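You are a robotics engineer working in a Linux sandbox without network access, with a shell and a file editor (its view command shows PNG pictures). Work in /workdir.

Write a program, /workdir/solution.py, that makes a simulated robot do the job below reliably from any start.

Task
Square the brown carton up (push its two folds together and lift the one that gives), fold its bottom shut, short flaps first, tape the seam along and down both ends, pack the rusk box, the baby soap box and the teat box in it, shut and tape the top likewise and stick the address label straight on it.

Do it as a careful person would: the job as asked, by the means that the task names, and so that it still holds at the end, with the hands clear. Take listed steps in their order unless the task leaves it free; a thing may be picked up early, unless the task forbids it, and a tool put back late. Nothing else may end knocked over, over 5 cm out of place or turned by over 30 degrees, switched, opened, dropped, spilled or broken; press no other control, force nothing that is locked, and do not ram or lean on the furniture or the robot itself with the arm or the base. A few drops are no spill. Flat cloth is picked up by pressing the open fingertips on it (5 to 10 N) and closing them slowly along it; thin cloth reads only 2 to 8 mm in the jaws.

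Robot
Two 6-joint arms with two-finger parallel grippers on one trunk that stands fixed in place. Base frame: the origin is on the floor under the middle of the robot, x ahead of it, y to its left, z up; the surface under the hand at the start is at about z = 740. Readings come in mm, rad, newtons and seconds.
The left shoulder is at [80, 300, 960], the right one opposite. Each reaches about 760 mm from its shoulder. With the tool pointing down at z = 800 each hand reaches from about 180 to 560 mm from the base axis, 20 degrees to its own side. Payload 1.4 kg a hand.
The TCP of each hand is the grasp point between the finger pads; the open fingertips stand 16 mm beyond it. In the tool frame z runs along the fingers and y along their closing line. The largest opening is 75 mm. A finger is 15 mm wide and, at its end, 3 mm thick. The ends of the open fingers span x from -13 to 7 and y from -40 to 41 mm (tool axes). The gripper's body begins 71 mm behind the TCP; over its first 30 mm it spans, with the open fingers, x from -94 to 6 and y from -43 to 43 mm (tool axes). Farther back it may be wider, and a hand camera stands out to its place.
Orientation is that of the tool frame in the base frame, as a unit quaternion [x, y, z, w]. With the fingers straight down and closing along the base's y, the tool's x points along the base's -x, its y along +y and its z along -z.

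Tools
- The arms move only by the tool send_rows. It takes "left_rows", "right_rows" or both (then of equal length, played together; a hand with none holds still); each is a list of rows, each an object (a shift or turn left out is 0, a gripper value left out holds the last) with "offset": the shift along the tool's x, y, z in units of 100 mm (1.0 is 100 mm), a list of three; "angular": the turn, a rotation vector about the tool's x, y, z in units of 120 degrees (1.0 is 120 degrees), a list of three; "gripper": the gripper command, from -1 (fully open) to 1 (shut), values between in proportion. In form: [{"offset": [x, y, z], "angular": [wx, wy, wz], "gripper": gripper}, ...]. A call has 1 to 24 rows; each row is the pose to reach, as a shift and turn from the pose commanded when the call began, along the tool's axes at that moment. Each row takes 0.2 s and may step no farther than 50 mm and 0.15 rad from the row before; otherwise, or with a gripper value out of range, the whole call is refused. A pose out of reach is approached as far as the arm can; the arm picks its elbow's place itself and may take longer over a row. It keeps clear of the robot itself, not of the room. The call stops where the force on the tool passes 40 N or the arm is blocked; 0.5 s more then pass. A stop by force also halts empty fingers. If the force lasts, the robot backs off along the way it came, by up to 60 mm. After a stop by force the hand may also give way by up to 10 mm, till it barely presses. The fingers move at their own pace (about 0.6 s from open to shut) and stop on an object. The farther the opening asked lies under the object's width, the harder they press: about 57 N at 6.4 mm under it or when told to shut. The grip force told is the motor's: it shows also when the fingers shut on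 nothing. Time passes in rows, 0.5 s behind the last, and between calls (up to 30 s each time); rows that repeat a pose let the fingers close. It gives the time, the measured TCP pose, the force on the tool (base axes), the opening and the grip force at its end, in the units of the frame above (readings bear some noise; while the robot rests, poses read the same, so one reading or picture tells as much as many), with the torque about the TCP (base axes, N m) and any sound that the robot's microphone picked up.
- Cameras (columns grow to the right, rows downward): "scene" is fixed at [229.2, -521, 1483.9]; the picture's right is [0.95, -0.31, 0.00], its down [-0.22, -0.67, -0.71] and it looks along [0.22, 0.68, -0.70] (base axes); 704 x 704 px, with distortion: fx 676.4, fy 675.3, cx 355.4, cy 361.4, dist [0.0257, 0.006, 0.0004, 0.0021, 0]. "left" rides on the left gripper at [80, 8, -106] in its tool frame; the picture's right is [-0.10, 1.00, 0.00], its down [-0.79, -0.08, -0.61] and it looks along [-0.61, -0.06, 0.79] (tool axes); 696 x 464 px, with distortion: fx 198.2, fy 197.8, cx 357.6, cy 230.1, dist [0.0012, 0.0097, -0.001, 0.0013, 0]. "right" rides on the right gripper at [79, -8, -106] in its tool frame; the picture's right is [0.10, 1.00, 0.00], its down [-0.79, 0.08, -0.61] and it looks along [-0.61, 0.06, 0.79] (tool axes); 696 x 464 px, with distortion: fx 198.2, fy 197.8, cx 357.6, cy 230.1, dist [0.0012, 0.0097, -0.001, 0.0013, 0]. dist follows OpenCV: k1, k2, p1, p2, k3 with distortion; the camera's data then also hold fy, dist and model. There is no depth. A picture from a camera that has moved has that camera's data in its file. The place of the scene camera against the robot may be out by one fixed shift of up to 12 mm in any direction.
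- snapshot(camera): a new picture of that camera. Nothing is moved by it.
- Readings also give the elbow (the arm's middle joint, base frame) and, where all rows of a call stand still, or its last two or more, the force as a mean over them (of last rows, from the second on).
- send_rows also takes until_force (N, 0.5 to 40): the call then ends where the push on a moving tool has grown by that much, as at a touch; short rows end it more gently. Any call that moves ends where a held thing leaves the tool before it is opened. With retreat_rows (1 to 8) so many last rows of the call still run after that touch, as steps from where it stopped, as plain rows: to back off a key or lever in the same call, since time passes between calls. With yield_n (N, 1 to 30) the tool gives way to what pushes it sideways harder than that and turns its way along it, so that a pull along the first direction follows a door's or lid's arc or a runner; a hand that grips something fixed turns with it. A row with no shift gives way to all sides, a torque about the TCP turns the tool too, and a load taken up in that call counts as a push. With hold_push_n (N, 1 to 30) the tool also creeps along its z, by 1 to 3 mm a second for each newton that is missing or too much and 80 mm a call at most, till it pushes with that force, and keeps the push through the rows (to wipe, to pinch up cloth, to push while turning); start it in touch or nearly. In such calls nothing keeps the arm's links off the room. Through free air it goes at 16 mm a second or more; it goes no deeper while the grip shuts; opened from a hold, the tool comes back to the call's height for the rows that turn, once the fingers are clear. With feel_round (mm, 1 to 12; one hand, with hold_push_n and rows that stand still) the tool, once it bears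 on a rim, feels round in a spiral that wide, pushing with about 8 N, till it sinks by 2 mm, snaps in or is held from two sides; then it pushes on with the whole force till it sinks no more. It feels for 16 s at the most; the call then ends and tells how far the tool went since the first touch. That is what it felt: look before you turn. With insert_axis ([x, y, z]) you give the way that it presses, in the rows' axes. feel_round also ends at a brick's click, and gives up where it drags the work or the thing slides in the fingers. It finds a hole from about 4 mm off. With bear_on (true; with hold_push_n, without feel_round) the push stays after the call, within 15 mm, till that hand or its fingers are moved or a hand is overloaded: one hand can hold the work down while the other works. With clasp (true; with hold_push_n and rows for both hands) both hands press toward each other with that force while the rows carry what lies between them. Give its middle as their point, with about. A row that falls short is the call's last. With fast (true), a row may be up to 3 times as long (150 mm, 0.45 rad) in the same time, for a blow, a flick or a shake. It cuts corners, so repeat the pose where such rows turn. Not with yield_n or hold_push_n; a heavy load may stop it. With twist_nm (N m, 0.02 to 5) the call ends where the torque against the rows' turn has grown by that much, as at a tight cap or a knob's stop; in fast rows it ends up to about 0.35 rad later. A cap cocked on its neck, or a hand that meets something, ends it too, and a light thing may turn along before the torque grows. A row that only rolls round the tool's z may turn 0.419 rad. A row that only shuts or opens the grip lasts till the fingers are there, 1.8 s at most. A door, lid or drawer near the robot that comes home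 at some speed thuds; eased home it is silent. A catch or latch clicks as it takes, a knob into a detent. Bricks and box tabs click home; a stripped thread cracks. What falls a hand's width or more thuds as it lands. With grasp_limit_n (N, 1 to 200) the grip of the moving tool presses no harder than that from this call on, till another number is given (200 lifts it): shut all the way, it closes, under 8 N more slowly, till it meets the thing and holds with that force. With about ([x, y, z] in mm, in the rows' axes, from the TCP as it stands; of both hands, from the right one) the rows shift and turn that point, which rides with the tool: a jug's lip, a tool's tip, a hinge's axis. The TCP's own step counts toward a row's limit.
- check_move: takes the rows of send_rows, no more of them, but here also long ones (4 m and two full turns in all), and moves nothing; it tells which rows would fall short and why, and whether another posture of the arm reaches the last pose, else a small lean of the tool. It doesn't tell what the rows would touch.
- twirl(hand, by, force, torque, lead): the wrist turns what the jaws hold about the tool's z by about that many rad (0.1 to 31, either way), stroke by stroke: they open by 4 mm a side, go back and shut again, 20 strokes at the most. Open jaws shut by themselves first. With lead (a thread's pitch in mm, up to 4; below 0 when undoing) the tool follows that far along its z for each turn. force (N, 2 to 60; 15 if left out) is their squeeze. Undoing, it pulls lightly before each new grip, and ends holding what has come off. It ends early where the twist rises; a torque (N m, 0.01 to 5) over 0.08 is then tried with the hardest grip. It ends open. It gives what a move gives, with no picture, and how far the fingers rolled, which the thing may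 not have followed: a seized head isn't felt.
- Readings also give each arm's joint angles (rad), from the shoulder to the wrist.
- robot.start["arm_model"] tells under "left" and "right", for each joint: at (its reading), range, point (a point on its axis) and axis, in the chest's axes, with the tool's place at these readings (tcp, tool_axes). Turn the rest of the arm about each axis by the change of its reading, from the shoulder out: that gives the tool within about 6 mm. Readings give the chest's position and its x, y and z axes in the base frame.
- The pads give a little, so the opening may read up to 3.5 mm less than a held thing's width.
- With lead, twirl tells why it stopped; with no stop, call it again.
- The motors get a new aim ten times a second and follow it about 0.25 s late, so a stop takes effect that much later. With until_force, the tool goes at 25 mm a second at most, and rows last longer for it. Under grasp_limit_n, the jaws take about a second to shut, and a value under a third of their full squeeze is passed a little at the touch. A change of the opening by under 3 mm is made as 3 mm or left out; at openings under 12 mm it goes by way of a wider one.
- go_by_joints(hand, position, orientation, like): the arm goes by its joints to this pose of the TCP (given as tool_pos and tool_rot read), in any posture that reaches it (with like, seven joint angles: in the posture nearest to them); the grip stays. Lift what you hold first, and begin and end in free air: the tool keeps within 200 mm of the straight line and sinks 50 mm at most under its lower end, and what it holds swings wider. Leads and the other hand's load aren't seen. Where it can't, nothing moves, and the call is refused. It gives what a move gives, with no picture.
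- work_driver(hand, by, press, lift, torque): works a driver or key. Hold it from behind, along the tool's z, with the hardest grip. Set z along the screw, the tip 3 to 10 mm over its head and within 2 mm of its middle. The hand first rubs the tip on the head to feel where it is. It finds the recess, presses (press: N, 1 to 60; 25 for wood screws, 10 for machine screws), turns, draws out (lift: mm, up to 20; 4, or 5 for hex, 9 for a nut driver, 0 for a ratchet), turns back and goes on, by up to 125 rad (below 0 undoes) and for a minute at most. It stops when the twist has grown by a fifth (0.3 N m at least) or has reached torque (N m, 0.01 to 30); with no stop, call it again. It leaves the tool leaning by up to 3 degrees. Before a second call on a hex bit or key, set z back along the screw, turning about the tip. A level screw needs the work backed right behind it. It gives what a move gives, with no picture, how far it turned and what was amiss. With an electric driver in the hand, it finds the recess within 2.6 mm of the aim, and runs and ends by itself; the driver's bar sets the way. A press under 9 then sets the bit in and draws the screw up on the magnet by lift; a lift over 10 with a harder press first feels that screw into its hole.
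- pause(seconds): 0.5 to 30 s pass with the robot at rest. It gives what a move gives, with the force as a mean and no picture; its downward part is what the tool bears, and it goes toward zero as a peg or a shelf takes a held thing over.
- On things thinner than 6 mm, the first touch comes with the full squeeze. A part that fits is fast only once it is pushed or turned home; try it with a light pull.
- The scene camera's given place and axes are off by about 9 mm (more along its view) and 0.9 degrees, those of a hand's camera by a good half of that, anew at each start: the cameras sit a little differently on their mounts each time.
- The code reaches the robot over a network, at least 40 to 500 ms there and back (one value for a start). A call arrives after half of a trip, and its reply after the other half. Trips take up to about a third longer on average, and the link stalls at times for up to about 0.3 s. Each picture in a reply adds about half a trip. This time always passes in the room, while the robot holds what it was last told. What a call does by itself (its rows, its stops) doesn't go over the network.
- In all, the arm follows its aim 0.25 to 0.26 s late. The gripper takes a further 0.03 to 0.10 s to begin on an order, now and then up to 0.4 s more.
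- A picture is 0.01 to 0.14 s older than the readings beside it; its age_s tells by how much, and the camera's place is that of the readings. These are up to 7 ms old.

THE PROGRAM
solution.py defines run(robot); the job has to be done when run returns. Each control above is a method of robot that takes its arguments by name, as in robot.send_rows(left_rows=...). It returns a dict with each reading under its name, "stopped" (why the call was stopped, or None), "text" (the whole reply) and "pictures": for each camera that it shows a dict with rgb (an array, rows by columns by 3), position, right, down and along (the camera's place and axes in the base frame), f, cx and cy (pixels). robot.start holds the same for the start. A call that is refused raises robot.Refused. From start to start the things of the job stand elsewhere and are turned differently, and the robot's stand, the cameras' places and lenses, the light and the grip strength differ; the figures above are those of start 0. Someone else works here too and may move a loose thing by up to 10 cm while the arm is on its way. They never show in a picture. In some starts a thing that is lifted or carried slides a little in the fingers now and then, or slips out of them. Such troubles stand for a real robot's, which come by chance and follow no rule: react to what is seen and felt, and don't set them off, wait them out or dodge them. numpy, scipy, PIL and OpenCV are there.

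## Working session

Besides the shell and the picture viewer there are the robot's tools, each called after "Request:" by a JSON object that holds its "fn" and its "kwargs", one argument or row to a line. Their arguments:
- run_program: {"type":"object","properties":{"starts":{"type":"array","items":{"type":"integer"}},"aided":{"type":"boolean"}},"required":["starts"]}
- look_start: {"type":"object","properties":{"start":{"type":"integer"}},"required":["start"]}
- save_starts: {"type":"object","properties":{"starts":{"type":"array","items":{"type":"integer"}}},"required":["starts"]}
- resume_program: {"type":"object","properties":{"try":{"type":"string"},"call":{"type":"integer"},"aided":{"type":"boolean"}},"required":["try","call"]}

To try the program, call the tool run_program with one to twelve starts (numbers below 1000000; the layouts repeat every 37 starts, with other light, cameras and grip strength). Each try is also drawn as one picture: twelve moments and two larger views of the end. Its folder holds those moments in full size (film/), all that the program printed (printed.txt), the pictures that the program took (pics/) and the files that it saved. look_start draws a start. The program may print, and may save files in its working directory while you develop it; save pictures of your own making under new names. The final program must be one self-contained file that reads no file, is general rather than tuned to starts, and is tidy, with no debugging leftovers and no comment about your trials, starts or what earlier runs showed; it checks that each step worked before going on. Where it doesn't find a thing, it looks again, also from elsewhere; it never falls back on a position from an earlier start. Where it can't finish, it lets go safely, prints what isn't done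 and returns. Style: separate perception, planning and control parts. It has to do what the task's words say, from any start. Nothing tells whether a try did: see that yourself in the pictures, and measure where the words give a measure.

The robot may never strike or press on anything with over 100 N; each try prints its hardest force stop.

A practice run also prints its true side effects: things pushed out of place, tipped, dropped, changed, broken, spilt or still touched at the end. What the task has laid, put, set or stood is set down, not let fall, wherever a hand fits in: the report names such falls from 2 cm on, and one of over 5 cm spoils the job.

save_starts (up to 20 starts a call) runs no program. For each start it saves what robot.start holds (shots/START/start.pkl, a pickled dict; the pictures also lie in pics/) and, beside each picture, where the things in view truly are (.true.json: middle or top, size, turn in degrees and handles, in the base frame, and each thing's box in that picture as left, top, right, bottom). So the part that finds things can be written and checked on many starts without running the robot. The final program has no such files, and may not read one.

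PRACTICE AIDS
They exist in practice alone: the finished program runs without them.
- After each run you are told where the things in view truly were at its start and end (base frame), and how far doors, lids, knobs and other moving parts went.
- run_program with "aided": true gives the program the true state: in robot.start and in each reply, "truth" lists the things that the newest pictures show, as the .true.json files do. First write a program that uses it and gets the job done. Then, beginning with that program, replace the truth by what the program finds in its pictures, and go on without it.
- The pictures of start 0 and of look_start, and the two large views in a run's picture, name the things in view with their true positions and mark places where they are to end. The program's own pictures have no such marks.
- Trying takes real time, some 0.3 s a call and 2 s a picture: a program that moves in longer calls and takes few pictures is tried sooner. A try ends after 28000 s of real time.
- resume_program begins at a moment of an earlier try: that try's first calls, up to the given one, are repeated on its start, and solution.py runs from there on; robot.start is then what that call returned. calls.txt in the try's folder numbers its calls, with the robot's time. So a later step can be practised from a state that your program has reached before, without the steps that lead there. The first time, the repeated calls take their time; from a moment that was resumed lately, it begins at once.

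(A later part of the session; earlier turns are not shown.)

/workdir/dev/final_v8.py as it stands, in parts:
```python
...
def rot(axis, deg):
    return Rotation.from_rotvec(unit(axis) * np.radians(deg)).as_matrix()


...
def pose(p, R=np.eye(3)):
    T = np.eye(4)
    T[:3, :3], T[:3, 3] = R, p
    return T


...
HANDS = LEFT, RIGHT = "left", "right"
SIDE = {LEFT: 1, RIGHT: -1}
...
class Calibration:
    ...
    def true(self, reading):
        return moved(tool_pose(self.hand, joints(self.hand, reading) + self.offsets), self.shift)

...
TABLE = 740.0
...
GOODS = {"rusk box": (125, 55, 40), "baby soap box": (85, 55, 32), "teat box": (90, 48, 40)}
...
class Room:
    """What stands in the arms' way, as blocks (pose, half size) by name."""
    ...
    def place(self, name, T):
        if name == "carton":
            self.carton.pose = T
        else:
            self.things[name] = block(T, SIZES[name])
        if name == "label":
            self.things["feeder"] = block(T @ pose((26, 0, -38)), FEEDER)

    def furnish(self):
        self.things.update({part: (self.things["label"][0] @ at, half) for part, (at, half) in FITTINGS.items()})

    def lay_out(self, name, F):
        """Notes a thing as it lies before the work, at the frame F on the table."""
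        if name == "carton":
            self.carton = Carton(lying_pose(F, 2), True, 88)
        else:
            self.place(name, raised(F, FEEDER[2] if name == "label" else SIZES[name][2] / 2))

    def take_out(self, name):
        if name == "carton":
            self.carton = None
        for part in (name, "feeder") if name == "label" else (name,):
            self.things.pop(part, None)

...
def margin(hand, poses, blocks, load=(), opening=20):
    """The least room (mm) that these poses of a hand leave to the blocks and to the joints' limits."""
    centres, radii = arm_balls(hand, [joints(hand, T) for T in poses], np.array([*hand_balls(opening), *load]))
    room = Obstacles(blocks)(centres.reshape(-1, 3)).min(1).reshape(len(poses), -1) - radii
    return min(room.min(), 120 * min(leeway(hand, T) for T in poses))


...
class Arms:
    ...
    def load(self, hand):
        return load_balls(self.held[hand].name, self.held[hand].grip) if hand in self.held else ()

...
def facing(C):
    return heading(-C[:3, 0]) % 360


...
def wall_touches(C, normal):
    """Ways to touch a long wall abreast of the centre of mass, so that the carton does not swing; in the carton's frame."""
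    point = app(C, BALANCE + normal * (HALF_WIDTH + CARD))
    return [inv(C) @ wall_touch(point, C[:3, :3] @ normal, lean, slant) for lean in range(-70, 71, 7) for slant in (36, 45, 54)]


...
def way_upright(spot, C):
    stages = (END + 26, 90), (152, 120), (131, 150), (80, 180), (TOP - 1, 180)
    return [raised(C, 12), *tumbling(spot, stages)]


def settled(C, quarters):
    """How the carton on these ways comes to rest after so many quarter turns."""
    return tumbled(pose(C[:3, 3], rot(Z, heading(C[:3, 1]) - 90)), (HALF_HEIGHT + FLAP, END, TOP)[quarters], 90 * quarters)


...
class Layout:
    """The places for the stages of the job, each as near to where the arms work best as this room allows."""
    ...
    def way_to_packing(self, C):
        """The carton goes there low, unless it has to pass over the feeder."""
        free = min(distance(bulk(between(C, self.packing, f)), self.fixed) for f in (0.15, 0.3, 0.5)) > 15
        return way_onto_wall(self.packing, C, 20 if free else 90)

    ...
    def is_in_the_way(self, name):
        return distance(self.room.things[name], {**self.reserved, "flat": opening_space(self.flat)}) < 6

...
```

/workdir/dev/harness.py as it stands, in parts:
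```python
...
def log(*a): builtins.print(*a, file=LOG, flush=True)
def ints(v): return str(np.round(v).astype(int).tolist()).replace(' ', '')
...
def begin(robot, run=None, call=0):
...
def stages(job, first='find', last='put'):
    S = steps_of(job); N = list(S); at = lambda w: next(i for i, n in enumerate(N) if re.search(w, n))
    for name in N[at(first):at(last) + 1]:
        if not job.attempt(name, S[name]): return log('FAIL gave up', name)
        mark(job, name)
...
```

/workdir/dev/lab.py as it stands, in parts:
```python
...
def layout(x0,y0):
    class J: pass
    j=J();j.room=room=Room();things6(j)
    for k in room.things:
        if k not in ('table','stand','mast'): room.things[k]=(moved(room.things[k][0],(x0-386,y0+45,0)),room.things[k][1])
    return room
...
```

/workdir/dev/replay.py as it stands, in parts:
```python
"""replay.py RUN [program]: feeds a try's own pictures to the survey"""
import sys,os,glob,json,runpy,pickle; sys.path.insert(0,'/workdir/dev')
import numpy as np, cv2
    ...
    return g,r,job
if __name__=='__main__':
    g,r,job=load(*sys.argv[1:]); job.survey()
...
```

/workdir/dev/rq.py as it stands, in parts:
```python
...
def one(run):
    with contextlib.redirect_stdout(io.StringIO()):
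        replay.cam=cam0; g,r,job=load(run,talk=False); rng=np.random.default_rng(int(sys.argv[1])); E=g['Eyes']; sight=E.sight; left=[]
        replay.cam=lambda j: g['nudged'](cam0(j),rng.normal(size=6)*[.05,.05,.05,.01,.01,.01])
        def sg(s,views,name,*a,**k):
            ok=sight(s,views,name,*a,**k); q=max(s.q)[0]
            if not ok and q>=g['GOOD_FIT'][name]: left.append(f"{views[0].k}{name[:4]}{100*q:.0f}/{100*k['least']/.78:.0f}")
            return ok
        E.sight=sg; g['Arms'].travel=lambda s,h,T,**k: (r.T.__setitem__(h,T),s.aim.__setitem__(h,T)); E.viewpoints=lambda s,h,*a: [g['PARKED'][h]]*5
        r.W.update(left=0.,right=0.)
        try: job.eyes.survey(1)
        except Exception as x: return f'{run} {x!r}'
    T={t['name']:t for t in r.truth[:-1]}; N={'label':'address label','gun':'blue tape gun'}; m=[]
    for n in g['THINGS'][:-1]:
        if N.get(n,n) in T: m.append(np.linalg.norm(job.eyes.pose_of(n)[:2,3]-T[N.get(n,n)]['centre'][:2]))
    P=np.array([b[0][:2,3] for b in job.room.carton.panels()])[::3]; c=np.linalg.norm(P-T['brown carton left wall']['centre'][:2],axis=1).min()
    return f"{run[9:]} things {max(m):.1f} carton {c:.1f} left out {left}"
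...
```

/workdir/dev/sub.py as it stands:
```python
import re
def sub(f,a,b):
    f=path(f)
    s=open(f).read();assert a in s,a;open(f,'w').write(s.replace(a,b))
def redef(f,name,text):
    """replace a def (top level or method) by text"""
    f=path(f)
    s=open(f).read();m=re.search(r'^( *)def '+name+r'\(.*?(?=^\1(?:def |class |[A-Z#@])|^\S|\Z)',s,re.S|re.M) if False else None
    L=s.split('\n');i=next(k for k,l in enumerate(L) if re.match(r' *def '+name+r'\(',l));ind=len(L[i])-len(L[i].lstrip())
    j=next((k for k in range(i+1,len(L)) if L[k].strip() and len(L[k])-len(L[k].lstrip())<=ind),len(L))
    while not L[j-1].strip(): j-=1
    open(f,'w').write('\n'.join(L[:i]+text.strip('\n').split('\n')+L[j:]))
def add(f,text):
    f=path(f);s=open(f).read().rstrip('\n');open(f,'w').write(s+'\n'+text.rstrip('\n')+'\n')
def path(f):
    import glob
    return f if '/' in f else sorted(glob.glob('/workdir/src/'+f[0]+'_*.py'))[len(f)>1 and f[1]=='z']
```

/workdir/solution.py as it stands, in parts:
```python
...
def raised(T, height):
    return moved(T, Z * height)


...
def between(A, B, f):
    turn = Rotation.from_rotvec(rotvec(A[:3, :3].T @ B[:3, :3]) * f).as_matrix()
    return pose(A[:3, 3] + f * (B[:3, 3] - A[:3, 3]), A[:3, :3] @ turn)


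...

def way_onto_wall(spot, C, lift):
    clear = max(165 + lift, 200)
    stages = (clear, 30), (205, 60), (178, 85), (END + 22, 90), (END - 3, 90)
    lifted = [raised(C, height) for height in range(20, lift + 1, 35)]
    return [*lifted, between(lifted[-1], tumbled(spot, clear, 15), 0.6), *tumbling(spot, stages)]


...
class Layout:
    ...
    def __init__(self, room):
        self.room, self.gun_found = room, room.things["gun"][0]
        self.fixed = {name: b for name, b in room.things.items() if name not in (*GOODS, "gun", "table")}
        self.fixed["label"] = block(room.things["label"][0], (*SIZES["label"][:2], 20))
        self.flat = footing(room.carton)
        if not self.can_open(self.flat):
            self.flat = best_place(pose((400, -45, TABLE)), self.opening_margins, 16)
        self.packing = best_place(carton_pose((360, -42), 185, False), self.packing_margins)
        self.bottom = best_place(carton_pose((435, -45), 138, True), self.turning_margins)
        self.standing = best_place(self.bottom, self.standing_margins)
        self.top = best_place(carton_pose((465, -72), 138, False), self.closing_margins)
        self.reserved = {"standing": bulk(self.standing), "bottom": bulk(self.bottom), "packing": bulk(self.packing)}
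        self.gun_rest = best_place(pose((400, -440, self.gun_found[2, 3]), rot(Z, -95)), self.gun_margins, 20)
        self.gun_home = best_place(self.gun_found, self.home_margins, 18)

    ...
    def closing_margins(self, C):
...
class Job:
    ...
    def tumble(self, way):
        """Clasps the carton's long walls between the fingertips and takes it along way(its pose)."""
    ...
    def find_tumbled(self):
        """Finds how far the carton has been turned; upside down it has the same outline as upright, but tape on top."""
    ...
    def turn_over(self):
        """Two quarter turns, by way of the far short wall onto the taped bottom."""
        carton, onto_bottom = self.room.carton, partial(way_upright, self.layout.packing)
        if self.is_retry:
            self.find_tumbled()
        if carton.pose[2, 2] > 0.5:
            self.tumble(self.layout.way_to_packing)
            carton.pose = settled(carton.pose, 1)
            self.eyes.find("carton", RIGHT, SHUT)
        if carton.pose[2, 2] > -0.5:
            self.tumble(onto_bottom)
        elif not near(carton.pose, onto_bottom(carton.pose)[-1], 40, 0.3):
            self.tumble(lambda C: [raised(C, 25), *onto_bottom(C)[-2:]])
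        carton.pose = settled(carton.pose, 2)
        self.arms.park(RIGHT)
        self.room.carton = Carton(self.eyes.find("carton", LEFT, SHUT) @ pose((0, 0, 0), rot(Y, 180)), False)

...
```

```bash
cd /workdir && cat > /tmp/diag5.py <<'EOF'
import sys, json, glob
sys.path.insert(0,'/workdir/dev')
from final_v8 import *
np.set_printoptions(precision=2, suppress=True, linewidth=200)
names=[(l,s) for l in range(-70,71,7) for s in (36,45,54)]
def room_of(s):
    T={t['name']:t for c in ('left','right','scene') for t in json.load(open(f'/workdir/shots/{s}/pics/000_{c}.true.json'))['things']}
    at=lambda t,d=0: pose((*t['centre'][:2],TABLE),rot(Z,t['yaw']+d))
    room=Room(); room.lay_out('label',at(T['address label'],90)); room.furnish()
    F=at(T['brown carton'],90); room.lay_out('carton',F); room.lay_out('gun',F@pose((63,-443,0),rot(Z,12)))
    for n in GOODS: room.lay_out(n,at(T[n]))
    return room
def one(s):
    try: room=room_of(s)
    except KeyError as e: return f'{s} missing {e}'
    L=Layout(room); gone=[n for n in GOODS if L.is_in_the_way(n)]
    for n in gone: room.take_out(n)
    room.place('gun',L.gun_rest)
    blocks=room.blocks(but=('carton',)); out=f"{s} lab{room.things['label'][0][:2,3].round()} gone{[n[0] for n in gone]} bot{L.bottom[:2,3].round()}{facing(L.bottom):.0f} pack{L.packing[:2,3].round()}{facing(L.packing):.0f}"
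    C1=settled(L.way_to_packing(L.bottom)[-1],1)
    for C,way in ((L.bottom,L.way_to_packing(L.bottom)),(C1,way_upright(L.packing,C1))):
        for hand in HANDS:
            n=SIDE[hand]*Y; w=[C@pose(20*n),*way]; ts=wall_touches(C,n)
            m=[margin(hand,[c@T for c in w],blocks,opening=0) for T in ts]; i=int(np.argmax(m))
            out+=f" {hand[0]}{m[i]:.0f}/{margin(hand,[c@ts[i] for c in w],{'s':blocks['stand']},opening=0):.0f}{str(names[i]).replace(' ','')}"
    return out
if __name__=='__main__':
    from multiprocessing import Pool
    print(*Pool(4).map(one,range(37)),sep='\n')
EOF
nproc; time python3 /tmp/diag5.py
```

```text
2
0 lab[520. 290.] gone[] bot[435. -45.]138 pack[360. -42.]185 l47/56(-63,54) r29/29(-70,54) l30/30(-56,45) r29/29(-70,36)
1 lab[573. -92.] gone['r', 'b'] bot[ 416. -154.]123 pack[360. -42.]185 l39/39(-56,54) r10/10(-70,54) l30/30(-56,45) r28/37(-63,36)
2 lab[520. 240.] gone[] bot[435. -45.]138 pack[360. -42.]185 l29/29(-42,45) r29/29(-70,54) l28/30(-56,45) r29/29(-70,36)
3 lab[570. 190.] gone[] bot[435. -45.]138 pack[360. -42.]185 l39/39(-56,54) r29/29(-70,54) l23/25(-63,54) r29/29(-70,36)
4 lab[620. 190.] gone[] bot[435. -45.]138 pack[360. -42.]185 l45/50(-56,45) r29/29(-70,54) l25/25(-63,54) r29/29(-70,36)
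5 missing 'brown carton'
6 lab[520. 190.] gone[] bot[435. -45.]138 pack[360. -42.]185 l22/22(-49,54) r29/29(-70,54) l18/19(-70,54) r29/29(-70,36)
7 lab[620. 240.] gone[] bot[435. -45.]138 pack[360. -42.]185 l45/50(-56,45) r29/29(-70,54) l25/25(-63,54) r29/29(-70,36)
8 missing 'brown carton'
9 lab[620. 190.] gone[] bot[435. -45.]138 pack[360. -42.]185 l45/50(-56,45) r29/29(-70,54) l25/25(-63,54) r29/29(-70,36)
10 lab[620. 190.] gone[] bot[435. -45.]138 pack[360. -42.]185 l44/50(-56,45) r29/29(-70,54) l25/25(-63,54) r29/29(-70,36)
11 lab[620. 190.] gone[] bot[435. -45.]138 pack[360. -42.]185 l42/50(-56,45) r29/29(-70,54) l25/25(-63,54) r29/29(-70,36)
12 lab[620. 190.] gone[] bot[435. -45.]138 pack[360. -42.]185 l45/50(-56,45) r29/29(-70,54) l25/25(-63,54) r29/29(-70,36)
13 lab[620. 190.] gone[] bot[435. -45.]138 pack[360. -42.]185 l45/50(-56,45) r29/29(-70,54) l25/25(-63,54) r29/29(-70,36)
14 lab[520. 190.] gone[] bot[435. -45.]138 pack[360. -42.]185 l22/22(-49,54) r29/29(-70,54) l18/19(-70,54) r29/29(-70,36)
15 lab[573. -92.] gone['r', 'b'] bot[ 416. -154.]123 pack[360. -42.]185 l39/39(-56,54) r10/10(-70,54) l30/30(-56,45) r28/37(-63,36)
16 lab[570. 240.] gone[] bot[435. -45.]138 pack[360. -42.]185 l40/46(-49,45) r29/29(-70,54) l25/25(-63,54) r29/29(-70,36)
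17 lab[570. 190.] gone[] bot[435. -45.]138 pack[360. -42.]185 l39/39(-56,54) r29/29(-70,54) l23/25(-63,54) r29/29(-70,36)
18 lab[573. -92.] gone['r', 'b'] bot[ 416. -154.]123 pack[360. -42.]185 l39/39(-56,54) r10/10(-70,54) l30/30(-56,45) r28/37(-63,36)
19 lab[620. 240.] gone[] bot[435. -45.]138 pack[360. -42.]185 l44/50(-56,45) r29/29(-70,54) l25/25(-63,54) r29/29(-70,36)
20 lab[620. 190.] gone[] bot[435. -45.]138 pack[360. -42.]185 l42/50(-56,45) r29/29(-70,54) l25/25(-63,54) r29/29(-70,36)
21 missing 'brown carton'
22 lab[620. 190.] gone[] bot[435. -45.]138 pack[360. -42.]185 l45/50(-56,45) r29/29(-70,54) l25/25(-63,54) r29/29(-70,36)
23 lab[620. 190.] gone[] bot[435. -45.]138 pack[360. -42.]185 l45/50(-56,45) r29/29(-70,54) l25/25(-63,54) r29/29(-70,36)
24 lab[570. 190.] gone[] bot[435. -45.]138 pack[360. -42.]185 l39/39(-56,54) r29/29(-70,54) l23/25(-63,54) r29/29(-70,36)
25 lab[520. 240.] gone[] bot[435. -45.]138 pack[360. -42.]185 l29/29(-42,45) r29/29(-70,54) l28/30(-56,45) r29/29(-70,36)
26 lab[620. 190.] gone[] bot[435. -45.]138 pack[360. -42.]185 l44/50(-56,45) r29/29(-70,54) l25/25(-63,54) r29/29(-70,36)
27 lab[620. 190.] gone[] bot[435. -45.]138 pack[360. -42.]185 l45/50(-56,45) r29/29(-70,54) l25/25(-63,54) r29/29(-70,36)
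28 lab[570. 190.] gone[] bot[435. -45.]138 pack[360. -42.]185 l39/39(-56,54) r29/29(-70,54) l23/25(-63,54) r29/29(-70,36)
29 lab[570. 190.] gone[] bot[435. -45.]138 pack[360. -42.]185 l39/39(-56,54) r29/29(-70,54) l23/25(-63,54) r29/29(-70,36)
30 lab[520. 190.] gone[] bot[435. -45.]138 pack[360. -42.]185 l22/22(-49,54) r29/29(-70,54) l17/19(-70,54) r29/29(-70,36)
31 lab[620. 190.] gone[] bot[435. -45.]138 pack[360. -42.]185 l45/50(-56,45) r29/29(-70,54) l25/25(-63,54) r29/29(-70,36)
32 lab[620. 190.] gone[] bot[435. -45.]138 pack[360. -42.]185 l42/50(-56,45) r29/29(-70,54) l25/25(-63,54) r29/29(-70,36)
33 lab[ 643. -163.] gone['r', 'b'] bot[435. -60.]138 pack[375. -72.]185 l55/55(-63,54) r18/18(-70,54) l40/40(-63,54) r22/22(-63,45)
34 lab[620. 240.] gone[] bot[435. -45.]138 pack[360. -42.]185 l46/46(-49,45) r29/29(-70,54) l26/30(-56,45) r29/29(-70,36)
35 lab[520. 240.] gone[] bot[435. -45.]138 pack[360. -42.]185 l29/29(-42,45) r29/29(-70,54) l28/30(-56,45) r29/29(-70,36)
36 lab[570. 190.] gone[] bot[435. -45.]138 pack[360. -42.]185 l39/39(-56,54) r29/29(-70,54) l23/25(-63,54) r29/29(-70,36)
real	0m57.508s
user	1m52.585s
sys	0m0.343s
```

```bash
cd /workdir && python3 - <<'EOF'
import sys; sys.path.insert(0,'/workdir/dev')
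from sub import *
sub('f','''def way_onto_wall(spot, C, lift):''','''def way_across(spot, C):
    return [*(raised(between(C, spot, f), 20) for f in (0, 0.5, 1)), spot]


def way_onto_wall(spot, C, lift):''')
redef('fz','turning_margins','''
    def room_to_turn(self, C):
        way = [C @ pose(-20 * Y), *self.way_to_packing(C)]
        return max(margin(RIGHT, [stage @ T for stage in way], self.fixed) for T in wall_touches(C, -Y))

    def turning_margins(self, C):
        yield from self.closing_margins(C)
        yield self.room_to_turn(C)
''')
sub('g','''        """Two quarter turns, by way of the far short wall onto the taped bottom."""
        carton, onto_bottom = self.room.carton, partial(way_upright, self.layout.packing)
        if self.is_retry:
            self.find_tumbled()
        if carton.pose[2, 2] > 0.5:
''','''        """Two quarter turns, by way of the far short wall onto the taped bottom, from a place with room for them."""
        carton, onto_bottom = self.room.carton, partial(way_upright, self.layout.packing)
        if self.is_retry:
            self.find_tumbled()
        if carton.pose[2, 2] > 0.5:
            log("room to turn", round(self.layout.room_to_turn(carton.pose)), ints(carton.pose[:2, 3]), round(facing(carton.pose)))
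            if self.layout.room_to_turn(carton.pose) < (12 if self.is_retry else 3):
                self.tumble(partial(way_across, self.layout.bottom))
''')
EOF
cat > trial.py <<'EOF'
def trial(robot):
    job = begin(robot); stages(job, "find", "tape the bottom")
    log("real room", round(job.layout.room_to_turn(job.room.carton.pose)))
    job.layout.room_to_turn = lambda C: -1
    state = state_of
    globals()['state_of'] = lambda j: {}
    stages(job, "turn the", "turn the")
EOF
for f in src/[a-h]_*.py dev/harness.py trial.py; do cat $f; echo; echo; done > solution.py; time python3 dev/dry.py; sed -n '/real room/,$p' /tmp/dry/log.txt | cut -c1-170 | head -50
```

```text
dry ok t 529 lowest margin 0.026
real room 29
room to turn -1 [438,-48] 138
  ! tumble:2171 m0.66 {'l:carton': 3, 'r:carton': 3}
  ! tumble:2173 m0.65 {'l:carton': -24, 'l:near short': 7, 'l:far long': 0, 'r:carton': -21, 'r:far short': 2, 'r:near long': 2}
[456] clasp -24.1
  ! tumble:2173 m0.65 {'l:carton': -24, 'l:near short': 7, 'l:far long': 0, 'r:carton': -21, 'r:far short': 2, 'r:near long': 2}
[457] clasp -24.1
  ! tumble:2173 m0.60 {'l:carton': -24, 'l:near short': 0, 'l:far long': -1, 'r:carton': -21, 'r:far short': 1, 'r:near long': -1}
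[458] clasp -23.9
  ! tumble:2173 m0.61 {'l:carton': -24, 'l:near short': 7, 'l:far long': 0, 'r:carton': -21, 'r:far short': 3, 'r:near long': 2}
[459] clasp -24.0
  ! tumble:2173 m0.61 {'l:carton': -24, 'l:near short': 7, 'l:far long': 0, 'r:carton': -21, 'r:far short': 3, 'r:near long': 2}
[460] clasp -24.0
  ! tumble:2173 m0.63 {'l:carton': -24, 'l:far long': 4, 'r:carton': -22, 'r:far short': 7, 'r:near long': 5}
[461] clasp -24.2
  ! tumble:2180 m0.66 {'l:carton': -21, 'l:far long': 2, 'r:carton': -19, 'r:far short': 5, 'r:near long': 4}
  ! tumble:2171 m0.28 {'l:carton': 3, 'r:carton': 3}
  ! tumble:2173 m0.33 {'l:carton': -24, 'l:near short': 6, 'l:far long': 3, 'r:carton': -21, 'r:near short': 4, 'r:near long': 3}
[474] clasp -23.5
  ! tumble:2173 m0.35 {'l:carton': -24, 'l:near short': 6, 'l:far long': 3, 'r:carton': -21, 'r:near short': 4, 'r:near long': 3}
[475] clasp -23.5
  ! tumble:2173 m0.35 {'l:carton': -24, 'l:near short': 1, 'l:far long': -1, 'r:carton': -21, 'r:near short': 3, 'r:near long': -1}
[476] clasp -23.3
  ! tumble:2173 m0.26 {'l:carton': -40, 'l:near short': -2, 'l:far long': -2, 'r:carton': -17, 'r:near long': 6}
[479] clasp -19.0
  ! tumble:2173 m0.33 {'l:carton': -30, 'l:near short': -2, 'l:far long': -1, 'r:carton': -17, 'r:near long': 4}
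[481] clasp -18.2
  ! tumble:2173 m0.65 {'l:carton': -18, 'l:far long': 3, 'r:carton': -15, 'r:near long': 5}
[483] clasp -16.4
  ! tumble:2173 m0.23 {'l:carton': -14, 'l:far long': 5, 'r:carton': -15, 'r:near long': 6}
[485] clasp -15.4
  ! tumble:2173 m0.23 {'l:carton': -13, 'l:far long': 7, 'r:carton': -15, 'r:near long': 6}
[486] clasp -15.3
  ! tumble:2173 m0.27 {'l:carton': -13, 'l:far long': 7, 'r:carton': -15, 'r:near long': 7}
[488] clasp -15.3
  ! tumble:2180 m0.27 {'l:carton': -10, 'r:carton': -12}
  ! tumble:2171 m0.18 {'l:carton': 3, 'r:carton': 4}
  ! tumble:2173 m0.19 {'l:carton': -20, 'r:carton': -8}
[509] clasp -15.6
  ! tumble:2173 m0.19 {'l:carton': -20, 'r:carton': -8}
[510] clasp -15.6
  ! tumble:2173 m0.23 {'l:carton': -20, 'r:carton': -8}
[511] clasp -15.5
  ! tumble:2173 m0.24 {'l:carton': -20, 'r:carton': -8}
[513] clasp -15.4
  ! tumble:2173 m0.29 {'l:carton': -20, 'r:carton': -8}
[515] clasp -15.8
  ! tumble:2173 m0.53 {'l:carton': -20, 'r:carton': -8}
[517] clasp -14.6
  ! tumble:2173 m0.49 {'l:carton': -17, 'r:carton': -8}
real	0m11.552s
user	0m11.662s
sys	0m0.157s
```

Request:
{"fn": "run_program", "kwargs": {
  "starts": [657120,15,33,6],
  "aided": true
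}}

```text
start 657120: the program ran to its end; ended at 555 s after 299 calls; force stops 0; side effects: none; picture: runs/154_start657120/film.png
truly, at the start (base frame, mm): brown carton middle [386.0, 55.0, 742.0], turned -90.0 degrees; rusk box middle [296.0, 270.0, 760.0], turned -90.0 degrees; brown carton inside top [341.0, 55.0, 818.0], turned -90.0 degrees; baby soap box middle [392.0, 275.0, 756.0], turned -84.0 degrees; teat box middle [370.0, 444.0, 760.0], turned -2.0 degrees; address label middle [520.0, 290.0, 815.0], turned -90.0 degrees; brown carton left bottom flap middle [301.0, 90.0, 748.0], turned to 0.0 degrees (shut 90.0, open 0.0); brown carton front bottom flap middle [297.0, 55.0, 742.0], turned to 0.0 degrees (shut 90.0, open 0.0); brown carton left wall middle [386.0, 90.0, 748.0], turned to 2.0 degrees (shut 90.0, open 0.0); brown carton back bottom flap middle [297.0, -95.0, 751.0], turned to 0.0 degrees (shut 90.0, open 0.0); brown carton back wall middle [386.0, -95.0, 751.0], turned to 178.0 degrees (shut 90.0, open 0.0); brown carton right bottom flap middle [301.0, -130.0, 744.0], turned to -0.0 degrees (shut 90.0, open 0.0); brown carton left top flap middle [471.0, 90.0, 748.0], turned to 0.0 degrees (shut 90.0, open 0.0); brown carton front top flap middle [475.0, 55.0, 742.0], turned to 0.0 degrees (shut 90.0, open 0.0); brown carton right wall middle [386.0, -130.0, 744.0], turned to 2.0 degrees (shut 90.0, open 0.0); label feeder middle [546.0, 290.0, 777.0], turned -90.0 degrees
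truly, at the end (base frame, mm): brown carton middle [370.0, -118.0, 792.0], turned -174.0 degrees; rusk box middle [296.0, 270.0, 760.0], turned -90.0 degrees; brown carton inside top [362.0, -41.0, 748.0], turned -174.0 degrees; baby soap box middle [392.0, 275.0, 756.0], turned -84.0 degrees; teat box middle [370.0, 444.0, 760.0], turned -2.0 degrees; address label middle [520.0, 290.0, 815.0], turned -90.0 degrees; blue tape gun middle [399.0, -439.0, 769.0], turned -95.0 degrees; brown carton back top flap middle [348.0, 34.0, 881.0], turned to 1.2 degrees (shut 90.0, open 0.0); brown carton left top flap middle [470.0, -30.0, 877.0], turned to 0.0 degrees (shut 90.0, open 0.0); brown carton front top flap middle [370.0, -118.0, 881.0], turned to 0.1 degrees (shut 90.0, open 0.0); brown carton right top flap middle [247.0, -53.0, 877.0], turned to 0.0 degrees (shut 90.0, open 0.0); brown carton back wall middle [347.0, 34.0, 792.0], turned to 92.6 degrees (shut 90.0, open 0.0); brown carton left wall middle [470.0, -30.0, 792.0], turned to 87.4 degrees (shut 90.0, open 0.0); brown carton back bottom flap middle [351.0, -4.0, 742.0], turned to 90.2 degrees (shut 90.0, open 0.0); brown carton right wall middle [247.0, -53.0, 792.0], turned to 87.4 degrees (shut 90.0, open 0.0); brown carton front bottom flap middle [366.0, -80.0, 742.0], turned to 90.2 degrees (shut 90.0, open 0.0)
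truly, parts that move: brown carton left bottom flap turns from 90 (shut) to 0 (open) degrees: 0 at the start, -8.7 to 161.2 on the way, 89.9 at the end; brown carton front bottom flap turns from 90 (shut) to 0 (open) degrees: 0 at the start, -1.5 to 90.3 on the way, 90.2 at the end; brown carton left wall turns from 90 (shut) to 0 (open) degrees: 2 at the start, 2 to 135 on the way, 87.4 at the end; brown carton back bottom flap turns from 90 (shut) to 0 (open) degrees: 0 at the start, -1.4 to 90.3 on the way, 90.2 at the end; brown carton back wall turns from 90 (shut) to 0 (open) degrees: 178 at the start, 45 to 178 on the way, 92.6 at the end; brown carton right bottom flap turns from 90 (shut) to 0 (open) degrees: -0 at the start, -0 to 92.3 on the way, 90 at the end; brown carton left top flap turns from 90 (shut) to 0 (open) degrees: 0 at the start, 0 to 0 on the way, 0 at the end; brown carton front top flap turns from 90 (shut) to 0 (open) degrees: 0 at the start, -3 to 5.2 on the way, 0.1 at the end

start 15: the program ran to its end; ended at 616 s after 335 calls; force stops 0; side effects: none; picture: runs/154_start15/film.png
truly, at the start (base frame, mm): brown carton middle [312.0, -163.0, 742.0], turned -135.0 degrees; rusk box middle [395.0, 68.0, 760.0], turned -137.0 degrees; brown carton inside top [280.0, -132.0, 818.0], turned -135.0 degrees; baby soap box middle [467.0, -15.0, 756.0], turned -135.0 degrees; teat box middle [565.0, 126.0, 760.0], turned 120.0 degrees; address label middle [573.0, -92.0, 815.0], turned -135.0 degrees; brown carton left top flap middle [397.0, -199.0, 748.0], turned to 0.0 degrees (shut 90.0, open 0.0); brown carton front top flap middle [375.0, -226.0, 742.0], turned to 0.0 degrees (shut 90.0, open 0.0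); brown carton left wall middle [337.0, -139.0, 748.0], turned to 2.0 degrees (shut 90.0, open 0.0); brown carton back top flap middle [269.0, -332.0, 751.0], turned to 0.0 degrees (shut 90.0, open 0.0); brown carton back wall middle [206.0, -269.0, 751.0], turned to 178.0 degrees (shut 90.0, open 0.0); brown carton left bottom flap middle [277.0, -79.0, 748.0], turned to 0.0 degrees (shut 90.0, open 0.0); brown carton front bottom flap middle [249.0, -101.0, 742.0], turned to 0.0 degrees (shut 90.0, open 0.0); brown carton back bottom flap middle [143.0, -207.0, 751.0], turned to 0.0 degrees (shut 90.0, open 0.0); carton leaflet middle [532.0, -455.0, 873.0], turned -136.0 degrees; label feeder middle [591.0, -110.0, 777.0], turned -135.0 degrees
truly, at the end (base frame, mm): brown carton middle [363.0, -120.0, 792.0], turned -175.0 degrees; rusk box middle [605.0, 258.0, 760.0], turned -139.0 degrees; brown carton inside top [357.0, -43.0, 748.0], turned -175.0 degrees; baby soap box middle [482.0, 231.0, 756.0], turned -125.0 degrees; teat box middle [565.0, 126.0, 760.0], turned 120.0 degrees; address label middle [573.0, -92.0, 815.0], turned -135.0 degrees; carton leaflet middle [532.0, -455.0, 873.0], turned -136.0 degrees; brown carton back top flap middle [348.0, 33.0, 881.0], turned to 0.5 degrees (shut 90.0, open 0.0); blue tape gun middle [258.0, -439.0, 769.0], turned -130.0 degrees; brown carton left top flap middle [467.0, -34.0, 877.0], turned to 0.0 degrees (shut 90.0, open 0.0); brown carton front top flap middle [363.0, -119.0, 881.0], turned to 0.6 degrees (shut 90.0, open 0.0); brown carton right top flap middle [245.0, -52.0, 877.0], turned to 1.1 degrees (shut 90.0, open 0.0); brown carton back wall middle [348.0, 33.0, 792.0], turned to 91.3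 degrees (shut 90.0, open 0.0); brown carton left wall middle [467.0, -34.0, 792.0], turned to 88.7 degrees (shut 90.0, open 0.0); brown carton right wall middle [244.0, -52.0, 792.0], turned to 88.7 degrees (shut 90.0, open 0.0); brown carton back bottom flap middle [351.0, -5.0, 742.0], turned to 90.2 degrees (shut 90.0, open 0.0)
truly, parts that move: brown carton left top flap turns from 90 (shut) to 0 (open) degrees: 0 at the start, 0 to 0 on the way, 0 at the end; brown carton front top flap turns from 90 (shut) to 0 (open) degrees: 0 at the start, -1.6 to 1.9 on the way, 0.6 at the end; brown carton left wall turns from 90 (shut) to 0 (open) degrees: 2 at the start, 2 to 135 on the way, 88.7 at the end; brown carton back top flap turns from 90 (shut) to 0 (open) degrees: 0 at the start, -0.3 to 2.4 on the way, 0.5 at the end; brown carton back wall turns from 90 (shut) to 0 (open) degrees: 178 at the start, 45 to 178 on the way, 91.3 at the end; brown carton left bottom flap turns from 90 (shut) to 0 (open) degrees: 0 at the start, -9.2 to 157.5 on the way, 89.9 at the end; brown carton front bottom flap turns from 90 (shut) to 0 (open) degrees: 0 at the start, -1.3 to 90.3 on the way, 90.2 at the end; brown carton back bottom flap turns from 90 (shut) to 0 (open) degrees: 0 at the start, -1.4 to 90.3 on the way, 90.2 at the end

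start 33: the program ran to its end; ended at 681 s after 347 calls; force stops 0; side effects: none; picture: runs/154_start33/film.png
truly, at the start (base frame, mm): brown carton middle [382.0, -234.0, 742.0], turned -135.0 degrees; rusk box middle [457.0, -5.0, 760.0], turned -136.0 degrees; brown carton inside top [351.0, -203.0, 818.0], turned -135.0 degrees; baby soap box middle [542.0, -82.0, 756.0], turned -143.0 degrees; teat box middle [628.0, 58.0, 760.0], turned -152.0 degrees; address label middle [643.0, -163.0, 815.0], turned -135.0 degrees; brown carton left bottom flap middle [347.0, -149.0, 748.0], turned to 0.0 degrees (shut 90.0, open 0.0); brown carton front bottom flap middle [320.0, -171.0, 742.0], turned to 0.0 degrees (shut 90.0, open 0.0); brown carton left wall middle [407.0, -209.0, 748.0], turned to 2.0 degrees (shut 90.0, open 0.0); brown carton back bottom flap middle [214.0, -277.0, 751.0], turned to 0.0 degrees (shut 90.0, open 0.0); brown carton back wall middle [276.0, -340.0, 751.0], turned to 178.0 degrees (shut 90.0, open 0.0); brown carton left top flap middle [467.0, -269.0, 748.0], turned to 0.0 degrees (shut 90.0, open 0.0); brown carton front top flap middle [445.0, -297.0, 742.0], turned to 0.0 degrees (shut 90.0, open 0.0); cooktop dial middle [550.0, 522.0, 887.0], turned to 210.0 degrees (shut 210.0, open 0.0); brown carton right bottom flap middle [192.0, -305.0, 744.0], turned to -0.0 degrees (shut 90.0, open 0.0); brown carton back top flap middle [339.0, -403.0, 751.0], turned to 0.0 degrees (shut 90.0, open 0.0)
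truly, at the end (base frame, mm): brown carton middle [389.0, -134.0, 792.0], turned -170.0 degrees; rusk box middle [607.0, 156.0, 760.0], turned -126.0 degrees; brown carton inside top [376.0, -58.0, 748.0], turned -170.0 degrees; baby soap box middle [494.0, 112.0, 756.0], turned -124.0 degrees; teat box middle [631.0, 60.0, 760.0], turned -154.0 degrees; address label middle [643.0, -163.0, 815.0], turned -135.0 degrees; brown carton back top flap middle [360.0, 17.0, 881.0], turned to 0.9 degrees (shut 90.0, open 0.0); blue tape gun middle [338.0, -426.0, 769.0], turned -110.0 degrees; brown carton left top flap middle [484.0, -39.0, 877.0], turned to 0.1 degrees (shut 90.0, open 0.0); brown carton front top flap middle [389.0, -134.0, 881.0], turned to -0.3 degrees (shut 90.0, open 0.0); brown carton right top flap middle [264.0, -77.0, 877.0], turned to 0.0 degrees (shut 90.0, open 0.0); brown carton back wall middle [359.0, 17.0, 792.0], turned to 91.6 degrees (shut 90.0, open 0.0); carton leaflet middle [598.0, -518.0, 873.0], turned -139.0 degrees; brown carton left wall middle [485.0, -39.0, 792.0], turned to 88.4 degrees (shut 90.0, open 0.0); brown carton right wall middle [264.0, -77.0, 792.0], turned to 88.4 degrees (shut 90.0, open 0.0); brown carton back bottom flap middle [366.0, -20.0, 742.0], turned to 90.2 degrees (shut 90.0, open 0.0)
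truly, parts that move: brown carton left bottom flap turns from 90 (shut) to 0 (open) degrees: 0 at the start, -9.5 to 158.6 on the way, 89.9 at the end; brown carton front bottom flap turns from 90 (shut) to 0 (open) degrees: 0 at the start, -1.8 to 90.3 on the way, 90.2 at the end; brown carton left wall turns from 90 (shut) to 0 (open) degrees: 2 at the start, 2 to 135 on the way, 88.4 at the end; brown carton back bottom flap turns from 90 (shut) to 0 (open) degrees: 0 at the start, -1.4 to 90.3 on the way, 90.2 at the end; brown carton back wall turns from 90 (shut) to 0 (open) degrees: 178 at the start, 45 to 178 on the way, 91.6 at the end; brown carton left top flap turns from 90 (shut) to 0 (open) degrees: 0 at the start, 0 to 0.1 on the way, 0.1 at the end; brown carton front top flap turns from 90 (shut) to 0 (open) degrees: 0 at the start, -4.1 to 3.3 on the way, -0.3 at the end; cooktop dial turns from 210 (shut) to 0 (open) degrees: 210 at the start, 210 to 210 on the way, 210 at the end

start 6: the program ran to its end; ended at 616 s after 278 calls; force stops 0; side effects: none; picture: runs/154_start6/film.png
truly, at the start (base frame, mm): brown carton middle [386.0, -45.0, 742.0], turned -90.0 degrees; rusk box middle [286.0, 178.0, 760.0], turned -86.0 degrees; brown carton inside top [341.0, -45.0, 818.0], turned -90.0 degrees; baby soap box middle [391.0, 177.0, 756.0], turned -88.0 degrees; teat box middle [388.0, 361.0, 760.0], turned -171.0 degrees; address label middle [520.0, 190.0, 815.0], turned -90.0 degrees; brown carton left bottom flap middle [301.0, -10.0, 748.0], turned to 0.0 degrees (shut 90.0, open 0.0); brown carton front bottom flap middle [297.0, -45.0, 742.0], turned to 0.0 degrees (shut 90.0, open 0.0); brown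 carton left wall middle [386.0, -10.0, 748.0], turned to 2.0 degrees (shut 90.0, open 0.0); brown carton back bottom flap middle [297.0, -195.0, 751.0], turned to 0.0 degrees (shut 90.0, open 0.0); brown carton back wall middle [386.0, -195.0, 751.0], turned to 178.0 degrees (shut 90.0, open 0.0); brown carton left top flap middle [471.0, -10.0, 748.0], turned to 0.0 degrees (shut 90.0, open 0.0); brown carton right bottom flap middle [301.0, -230.0, 744.0], turned to -0.0 degrees (shut 90.0, open 0.0); brown carton front top flap middle [475.0, -45.0, 742.0], turned to 0.0 degrees (shut 90.0, open 0.0); brown carton right wall middle [386.0, -230.0, 744.0], turned to 2.0 degrees (shut 90.0, open 0.0); label feeder middle [546.0, 190.0, 777.0], turned -90.0 degrees
truly, at the end (base frame, mm): brown carton middle [364.0, -119.0, 792.0], turned -175.0 degrees; rusk box middle [286.0, 178.0, 760.0], turned -86.0 degrees; brown carton inside top [358.0, -43.0, 748.0], turned -175.0 degrees; baby soap box middle [391.0, 177.0, 756.0], turned -88.0 degrees; teat box middle [388.0, 361.0, 760.0], turned -171.0 degrees; address label middle [520.0, 190.0, 815.0], turned -90.0 degrees; brown carton back top flap middle [347.0, 33.0, 881.0], turned to 0.4 degrees (shut 90.0, open 0.0); brown carton left top flap middle [467.0, -33.0, 877.0], turned to 0.0 degrees (shut 90.0, open 0.0); blue tape gun middle [397.0, -438.0, 769.0], turned -96.0 degrees; brown carton front top flap middle [364.0, -119.0, 881.0], turned to 0.7 degrees (shut 90.0, open 0.0); brown carton right top flap middle [245.0, -52.0, 877.0], turned to 1.2 degrees (shut 90.0, open 0.0); brown carton back wall middle [347.0, 34.0, 792.0], turned to 91.5 degrees (shut 90.0, open 0.0); brown carton left wall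 middle [467.0, -33.0, 792.0], turned to 88.5 degrees (shut 90.0, open 0.0); brown carton back bottom flap middle [351.0, -5.0, 742.0], turned to 90.2 degrees (shut 90.0, open 0.0); brown carton left bottom flap middle [429.0, -38.0, 746.0], turned to 89.9 degrees (shut 90.0, open 0.0); brown carton right wall middle [244.0, -52.0, 792.0], turned to 88.5 degrees (shut 90.0, open 0.0)
truly, parts that move: brown carton left bottom flap turns from 90 (shut) to 0 (open) degrees: 0 at the start, -9.2 to 159 on the way, 89.9 at the end; brown carton front bottom flap turns from 90 (shut) to 0 (open) degrees: 0 at the start, -1.2 to 90.3 on the way, 90.2 at the end; brown carton left wall turns from 90 (shut) to 0 (open) degrees: 2 at the start, 2 to 135 on the way, 88.5 at the end; brown carton back bottom flap turns from 90 (shut) to 0 (open) degrees: 0 at the start, -1.5 to 90.3 on the way, 90.2 at the end; brown carton back wall turns from 90 (shut) to 0 (open) degrees: 178 at the start, 45 to 178 on the way, 91.5 at the end; brown carton left top flap turns from 90 (shut) to 0 (open) degrees: 0 at the start, 0 to 0 on the way, 0 at the end; brown carton right bottom flap turns from 90 (shut) to 0 (open) degrees: -0 at the start, -1.8 to 94.6 on the way, 89.9 at the end; brown carton front top flap turns from 90 (shut) to 0 (open) degrees: 0 at the start, -2.3 to 5 on the way, 0.7 at the end
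```

```bash
cd /workdir && cp dev/final_v8.py solution.py; for s in 657120 15 33 6; do echo "== $s"; grep -n "TROUBLE\|FAIL" runs/154_start$s/log.txt | cut -c1-200; sed -n '/real room/,$p' runs/154_start$s/log.txt | grep -v "^    " | head -14 | cut -c1-150; done
```

```text
== 657120
real room 29
room to turn -1 [435,-51] 134
@231 tumble r cart [30,13,19,16,18,29] [-1,2,0]~3 [1,90,90,90,90]
@234 tumble l cart [20,26,29,6,25,7] [-56,-105,0]~153 [1,90,90,90,90]
@236 tumble l cart [15,26,32,11,19,6] [-3,2,0]~2 [2,90,90,90,90]
@239 tumble l cart [28,29,17,15,12,12] [-3,2,0]~1 [2,90,90,90,90]
@241 tumble l cart [22,10,7,8,5,6] [2,0,0]~7 [0,90,90,90,90]
@244 tumble r cart [34,11,16,16,18,7] [0,1,0]~3 [0,90,90,90,90]
@247 tumble l cart [18,6,2,5,28,23] NO [0,90,90,90,90]
@249 tumble l cart [31,31,31,7,9,4] [-2,0,0]~3 [0,90,90,90,90]
[482] clasp -4.7 Le[17,12,-9]F[-4,-5,1] Re[-17,-10,-13]F[5,8,-2] bb=90 fb=90 lb=90 lw=87 rb=90 d[2,1,0] 0.5deg t91
[483] clasp -5.0 Le[19,14,-9]F[-4,-7,0] Re[-19,-12,-15]F[6,9,-3] bb=90 fb=90 lb=90 lw=87 rb=90 d[2,1,0] 0.5deg t90
[484] clasp -5.0 Le[21,15,-13]F[-5,-6,3] Re[-19,-12,-19]F[4,3,4] bb=90 fb=90 lb=90 lw=87 rb=90 d[2,2,-4] -0.5deg t90
[485] clasp -4.7 Le[22,17,-11]F[-6,-8,0] Re[-19,-11,-18]F[4,4,4] bb=90 fb=90 lb=90 lw=87 rb=90 d[2,3,-3] 0.3deg t89
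== 15
real room 13
room to turn -1 [421,-154] 122
@280 tumble r cart [39,21,40,14,29,12] [2,1,0]~1 [1,90,90,90,90]
@283 tumble l cart [33,3,3,4,5,4] [-2,2,0]~2 [1,90,90,90,90]
[539] clasp -5.3 Le[19,7,-7]F[-6,-4,0] Re[-15,-4,-8]F[9,12,-6] bb=90 fb=90 lb=90 lw=89 d[3,0,0] 0.5deg t90
[540] clasp -6.0 Le[25,8,-7]F[-7,-5,0] Re[-16,-4,-9]F[9,12,-6] bb=90 fb=90 lb=90 lw=89 d[4,3,0] -0.5deg t90
[541] clasp -5.9 Le[27,8,-11]F[-7,-3,3] Re[-18,-3,-13]F[6,4,2] bb=90 fb=90 lb=90 lw=89 d[3,3,-5] -1.5deg t90
[542] clasp -6.0 Le[27,8,-9]F[-8,-5,2] Re[-18,-4,-12]F[8,7,-1] bb=90 fb=90 lb=90 lw=89 d[4,3,-3] -1.3deg t89
[543] clasp -5.6 Le[27,9,-11]F[-7,-5,2] Re[-20,-4,-14]F[8,7,-1] bb=90 fb=90 lb=90 lw=89 d[3,2,-5] -1.0deg t90
[544] clasp -5.8 Le[28,7,-5]F[-8,-7,-1] Re[-19,-3,-11]F[9,9,-3] bb=90 fb=90 lb=90 lw=89 d[4,3,2] -2.0deg t89
@295 tumble r cart [41,4,4,4,4,4] [-1,4,0]~1 [1,90,90,90,90]
@298 tumble l cart [32,4,5,4,6,5] [-3,1,0]~1 [1,90,90,90,90]
[561] clasp -5.2 Le[21,5,-5]F[-6,-4,0] Re[-8,-17,-9]F[3,5,2] bb=90 fb=90 lb=90 lw=89 d[1,1,0] -0.5deg t90
[562] clasp -5.8 Le[26,6,-6]F[-7,-3,0] Re[-8,-21,-9]F[-2,7,4] bb=90 fb=90 lb=90 lw=89 d[3,3,0] 0.5deg t90
== 33
real room 10
room to turn -1 [452,-60] 141
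@292 tumble r cart [43,19,42,14,19,21] [1,4,0]~1 [2,90,90,90,90]
@295 tumble l cart [28,10,7,26,3,7] [-1,1,0]~2 [2,90,90,90,90]
[601] clasp -5.1 Le[18,11,-7]F[-5,-5,0] Re[-15,-9,-12]F[5,7,-1] bb=90 fb=90 lb=90 lw=88 rb=90 d[-1,-1,0] 0.8deg t90
[602] clasp -5.5 Le[21,14,-7]F[-5,-8,-1] Re[-16,-10,-12]F[6,9,-3] bb=90 fb=90 lb=90 lw=88 rb=90 d[0,1,0] 0.8deg t90
[603] clasp -5.2 Le[22,14,-11]F[-6,-5,2] Re[-19,-12,-17]F[5,7,1] bb=90 fb=90 lb=90 lw=88 rb=90 d[-1,-1,-6] -0.2deg t90
[604] clasp -4.9 Le[24,14,-11]F[-6,-6,2] Re[-19,-11,-16]F[6,7,0] bb=90 fb=90 lb=90 lw=88 rb=90 d[0,1,-4] -0.6deg t90
[605] clasp -5.0 Le[23,14,-12]F[-6,-6,2] Re[-20,-11,-16]F[7,8,-2] bb=90 fb=90 lb=90 lw=88 rb=90 d[-1,2,-4] 0.0deg t91
[607] clasp -5.2 Le[23,13,-8]F[-6,-8,-1] Re[-20,-11,-14]F[8,11,-5] bb=90 fb=90 lb=90 lw=88 rb=90 d[-1,2,0] 0.0deg t90
@308 tumble r cart [37,2,3,3,3,3] [-2,4,0]~1 [2,90,90,90,90]
@311 tumble l cart [32,2,10,5,2,4] [-4,2,0]~2 [1,90,90,90,90]
[626] clasp -4.9 Le[19,9,-5]F[-5,-5,0] Re[-2,-17,-14]F[0,4,3] bb=90 fb=90 lb=90 lw=88 rb=90 d[2,0,0] 1.3deg t90
[627] clasp -5.4 Le[23,10,-5]F[-6,-7,0] Re[-3,-19,-14]F[6,6,0] bb=90 fb=90 lb=90 lw=88 rb=90 d[5,1,0] 0.3deg t90
== 6
real room 29
room to turn -1 [443,-49] 138
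@225 tumble r cart [27,9,21,18,28,18] [1,3,0]~3 [0,90,90,90,90]
@228 tumble l cart [30,9,19,5,8,5] [1,1,0]~2 [0,90,90,90,90]
[524] clasp -4.9 Le[17,11,-8]F[-5,-5,0] Re[-18,-9,-13]F[6,9,-4] bb=90 fb=90 lb=90 lw=88 rb=90 d[1,0,0] 0.7deg t90
[525] clasp -5.4 Le[20,13,-8]F[-6,-7,-1] Re[-19,-10,-13]F[7,11,-5] bb=90 fb=90 lb=90 lw=88 rb=90 d[1,2,0] 0.7deg t90
[526] clasp -5.4 Le[22,13,-12]F[-6,-5,3] Re[-20,-12,-19]F[5,6,1] bb=90 fb=90 lb=90 lw=88 rb=90 d[3,1,-6] -0.3deg t89
[527] clasp -5.3 Le[23,13,-12]F[-6,-5,2] Re[-20,-13,-18]F[6,8,-1] bb=90 fb=90 lb=90 lw=88 rb=90 d[4,1,-5] -0.1deg t89
[528] clasp -5.0 Le[23,13,-12]F[-6,-6,2] Re[-21,-13,-18]F[7,8,-1] bb=90 fb=90 lb=90 lw=88 rb=90 d[2,1,-5] 0.0deg t89
[530] clasp -5.3 Le[23,14,-9]F[-6,-8,0] Re[-20,-12,-15]F[8,12,-6] bb=90 fb=90 lb=90 lw=88 rb=90 d[2,2,0] 0.0deg t90
@240 tumble r cart [31,5,7,3,2,5] [1,1,0]~1 [2,90,90,90,90]
@243 tumble l cart [31,6,7,4,3,5] [0,1,0]~2 [1,90,90,90,90]
[548] clasp -4.7 Le[19,9,-6]F[-5,-5,0] Re[-4,-20,-11]F[8,6,-1] bb=90 fb=90 lw=88 rb=90 d[1,0,0] 0.8deg t90
[549] clasp -5.2 Le[23,11,-7]F[-6,-5,1] Re[-5,-23,-12]F[9,6,-2] bb=90 fb=90 lw=88 rb=90 d[2,1,0] 0.8deg t90
```

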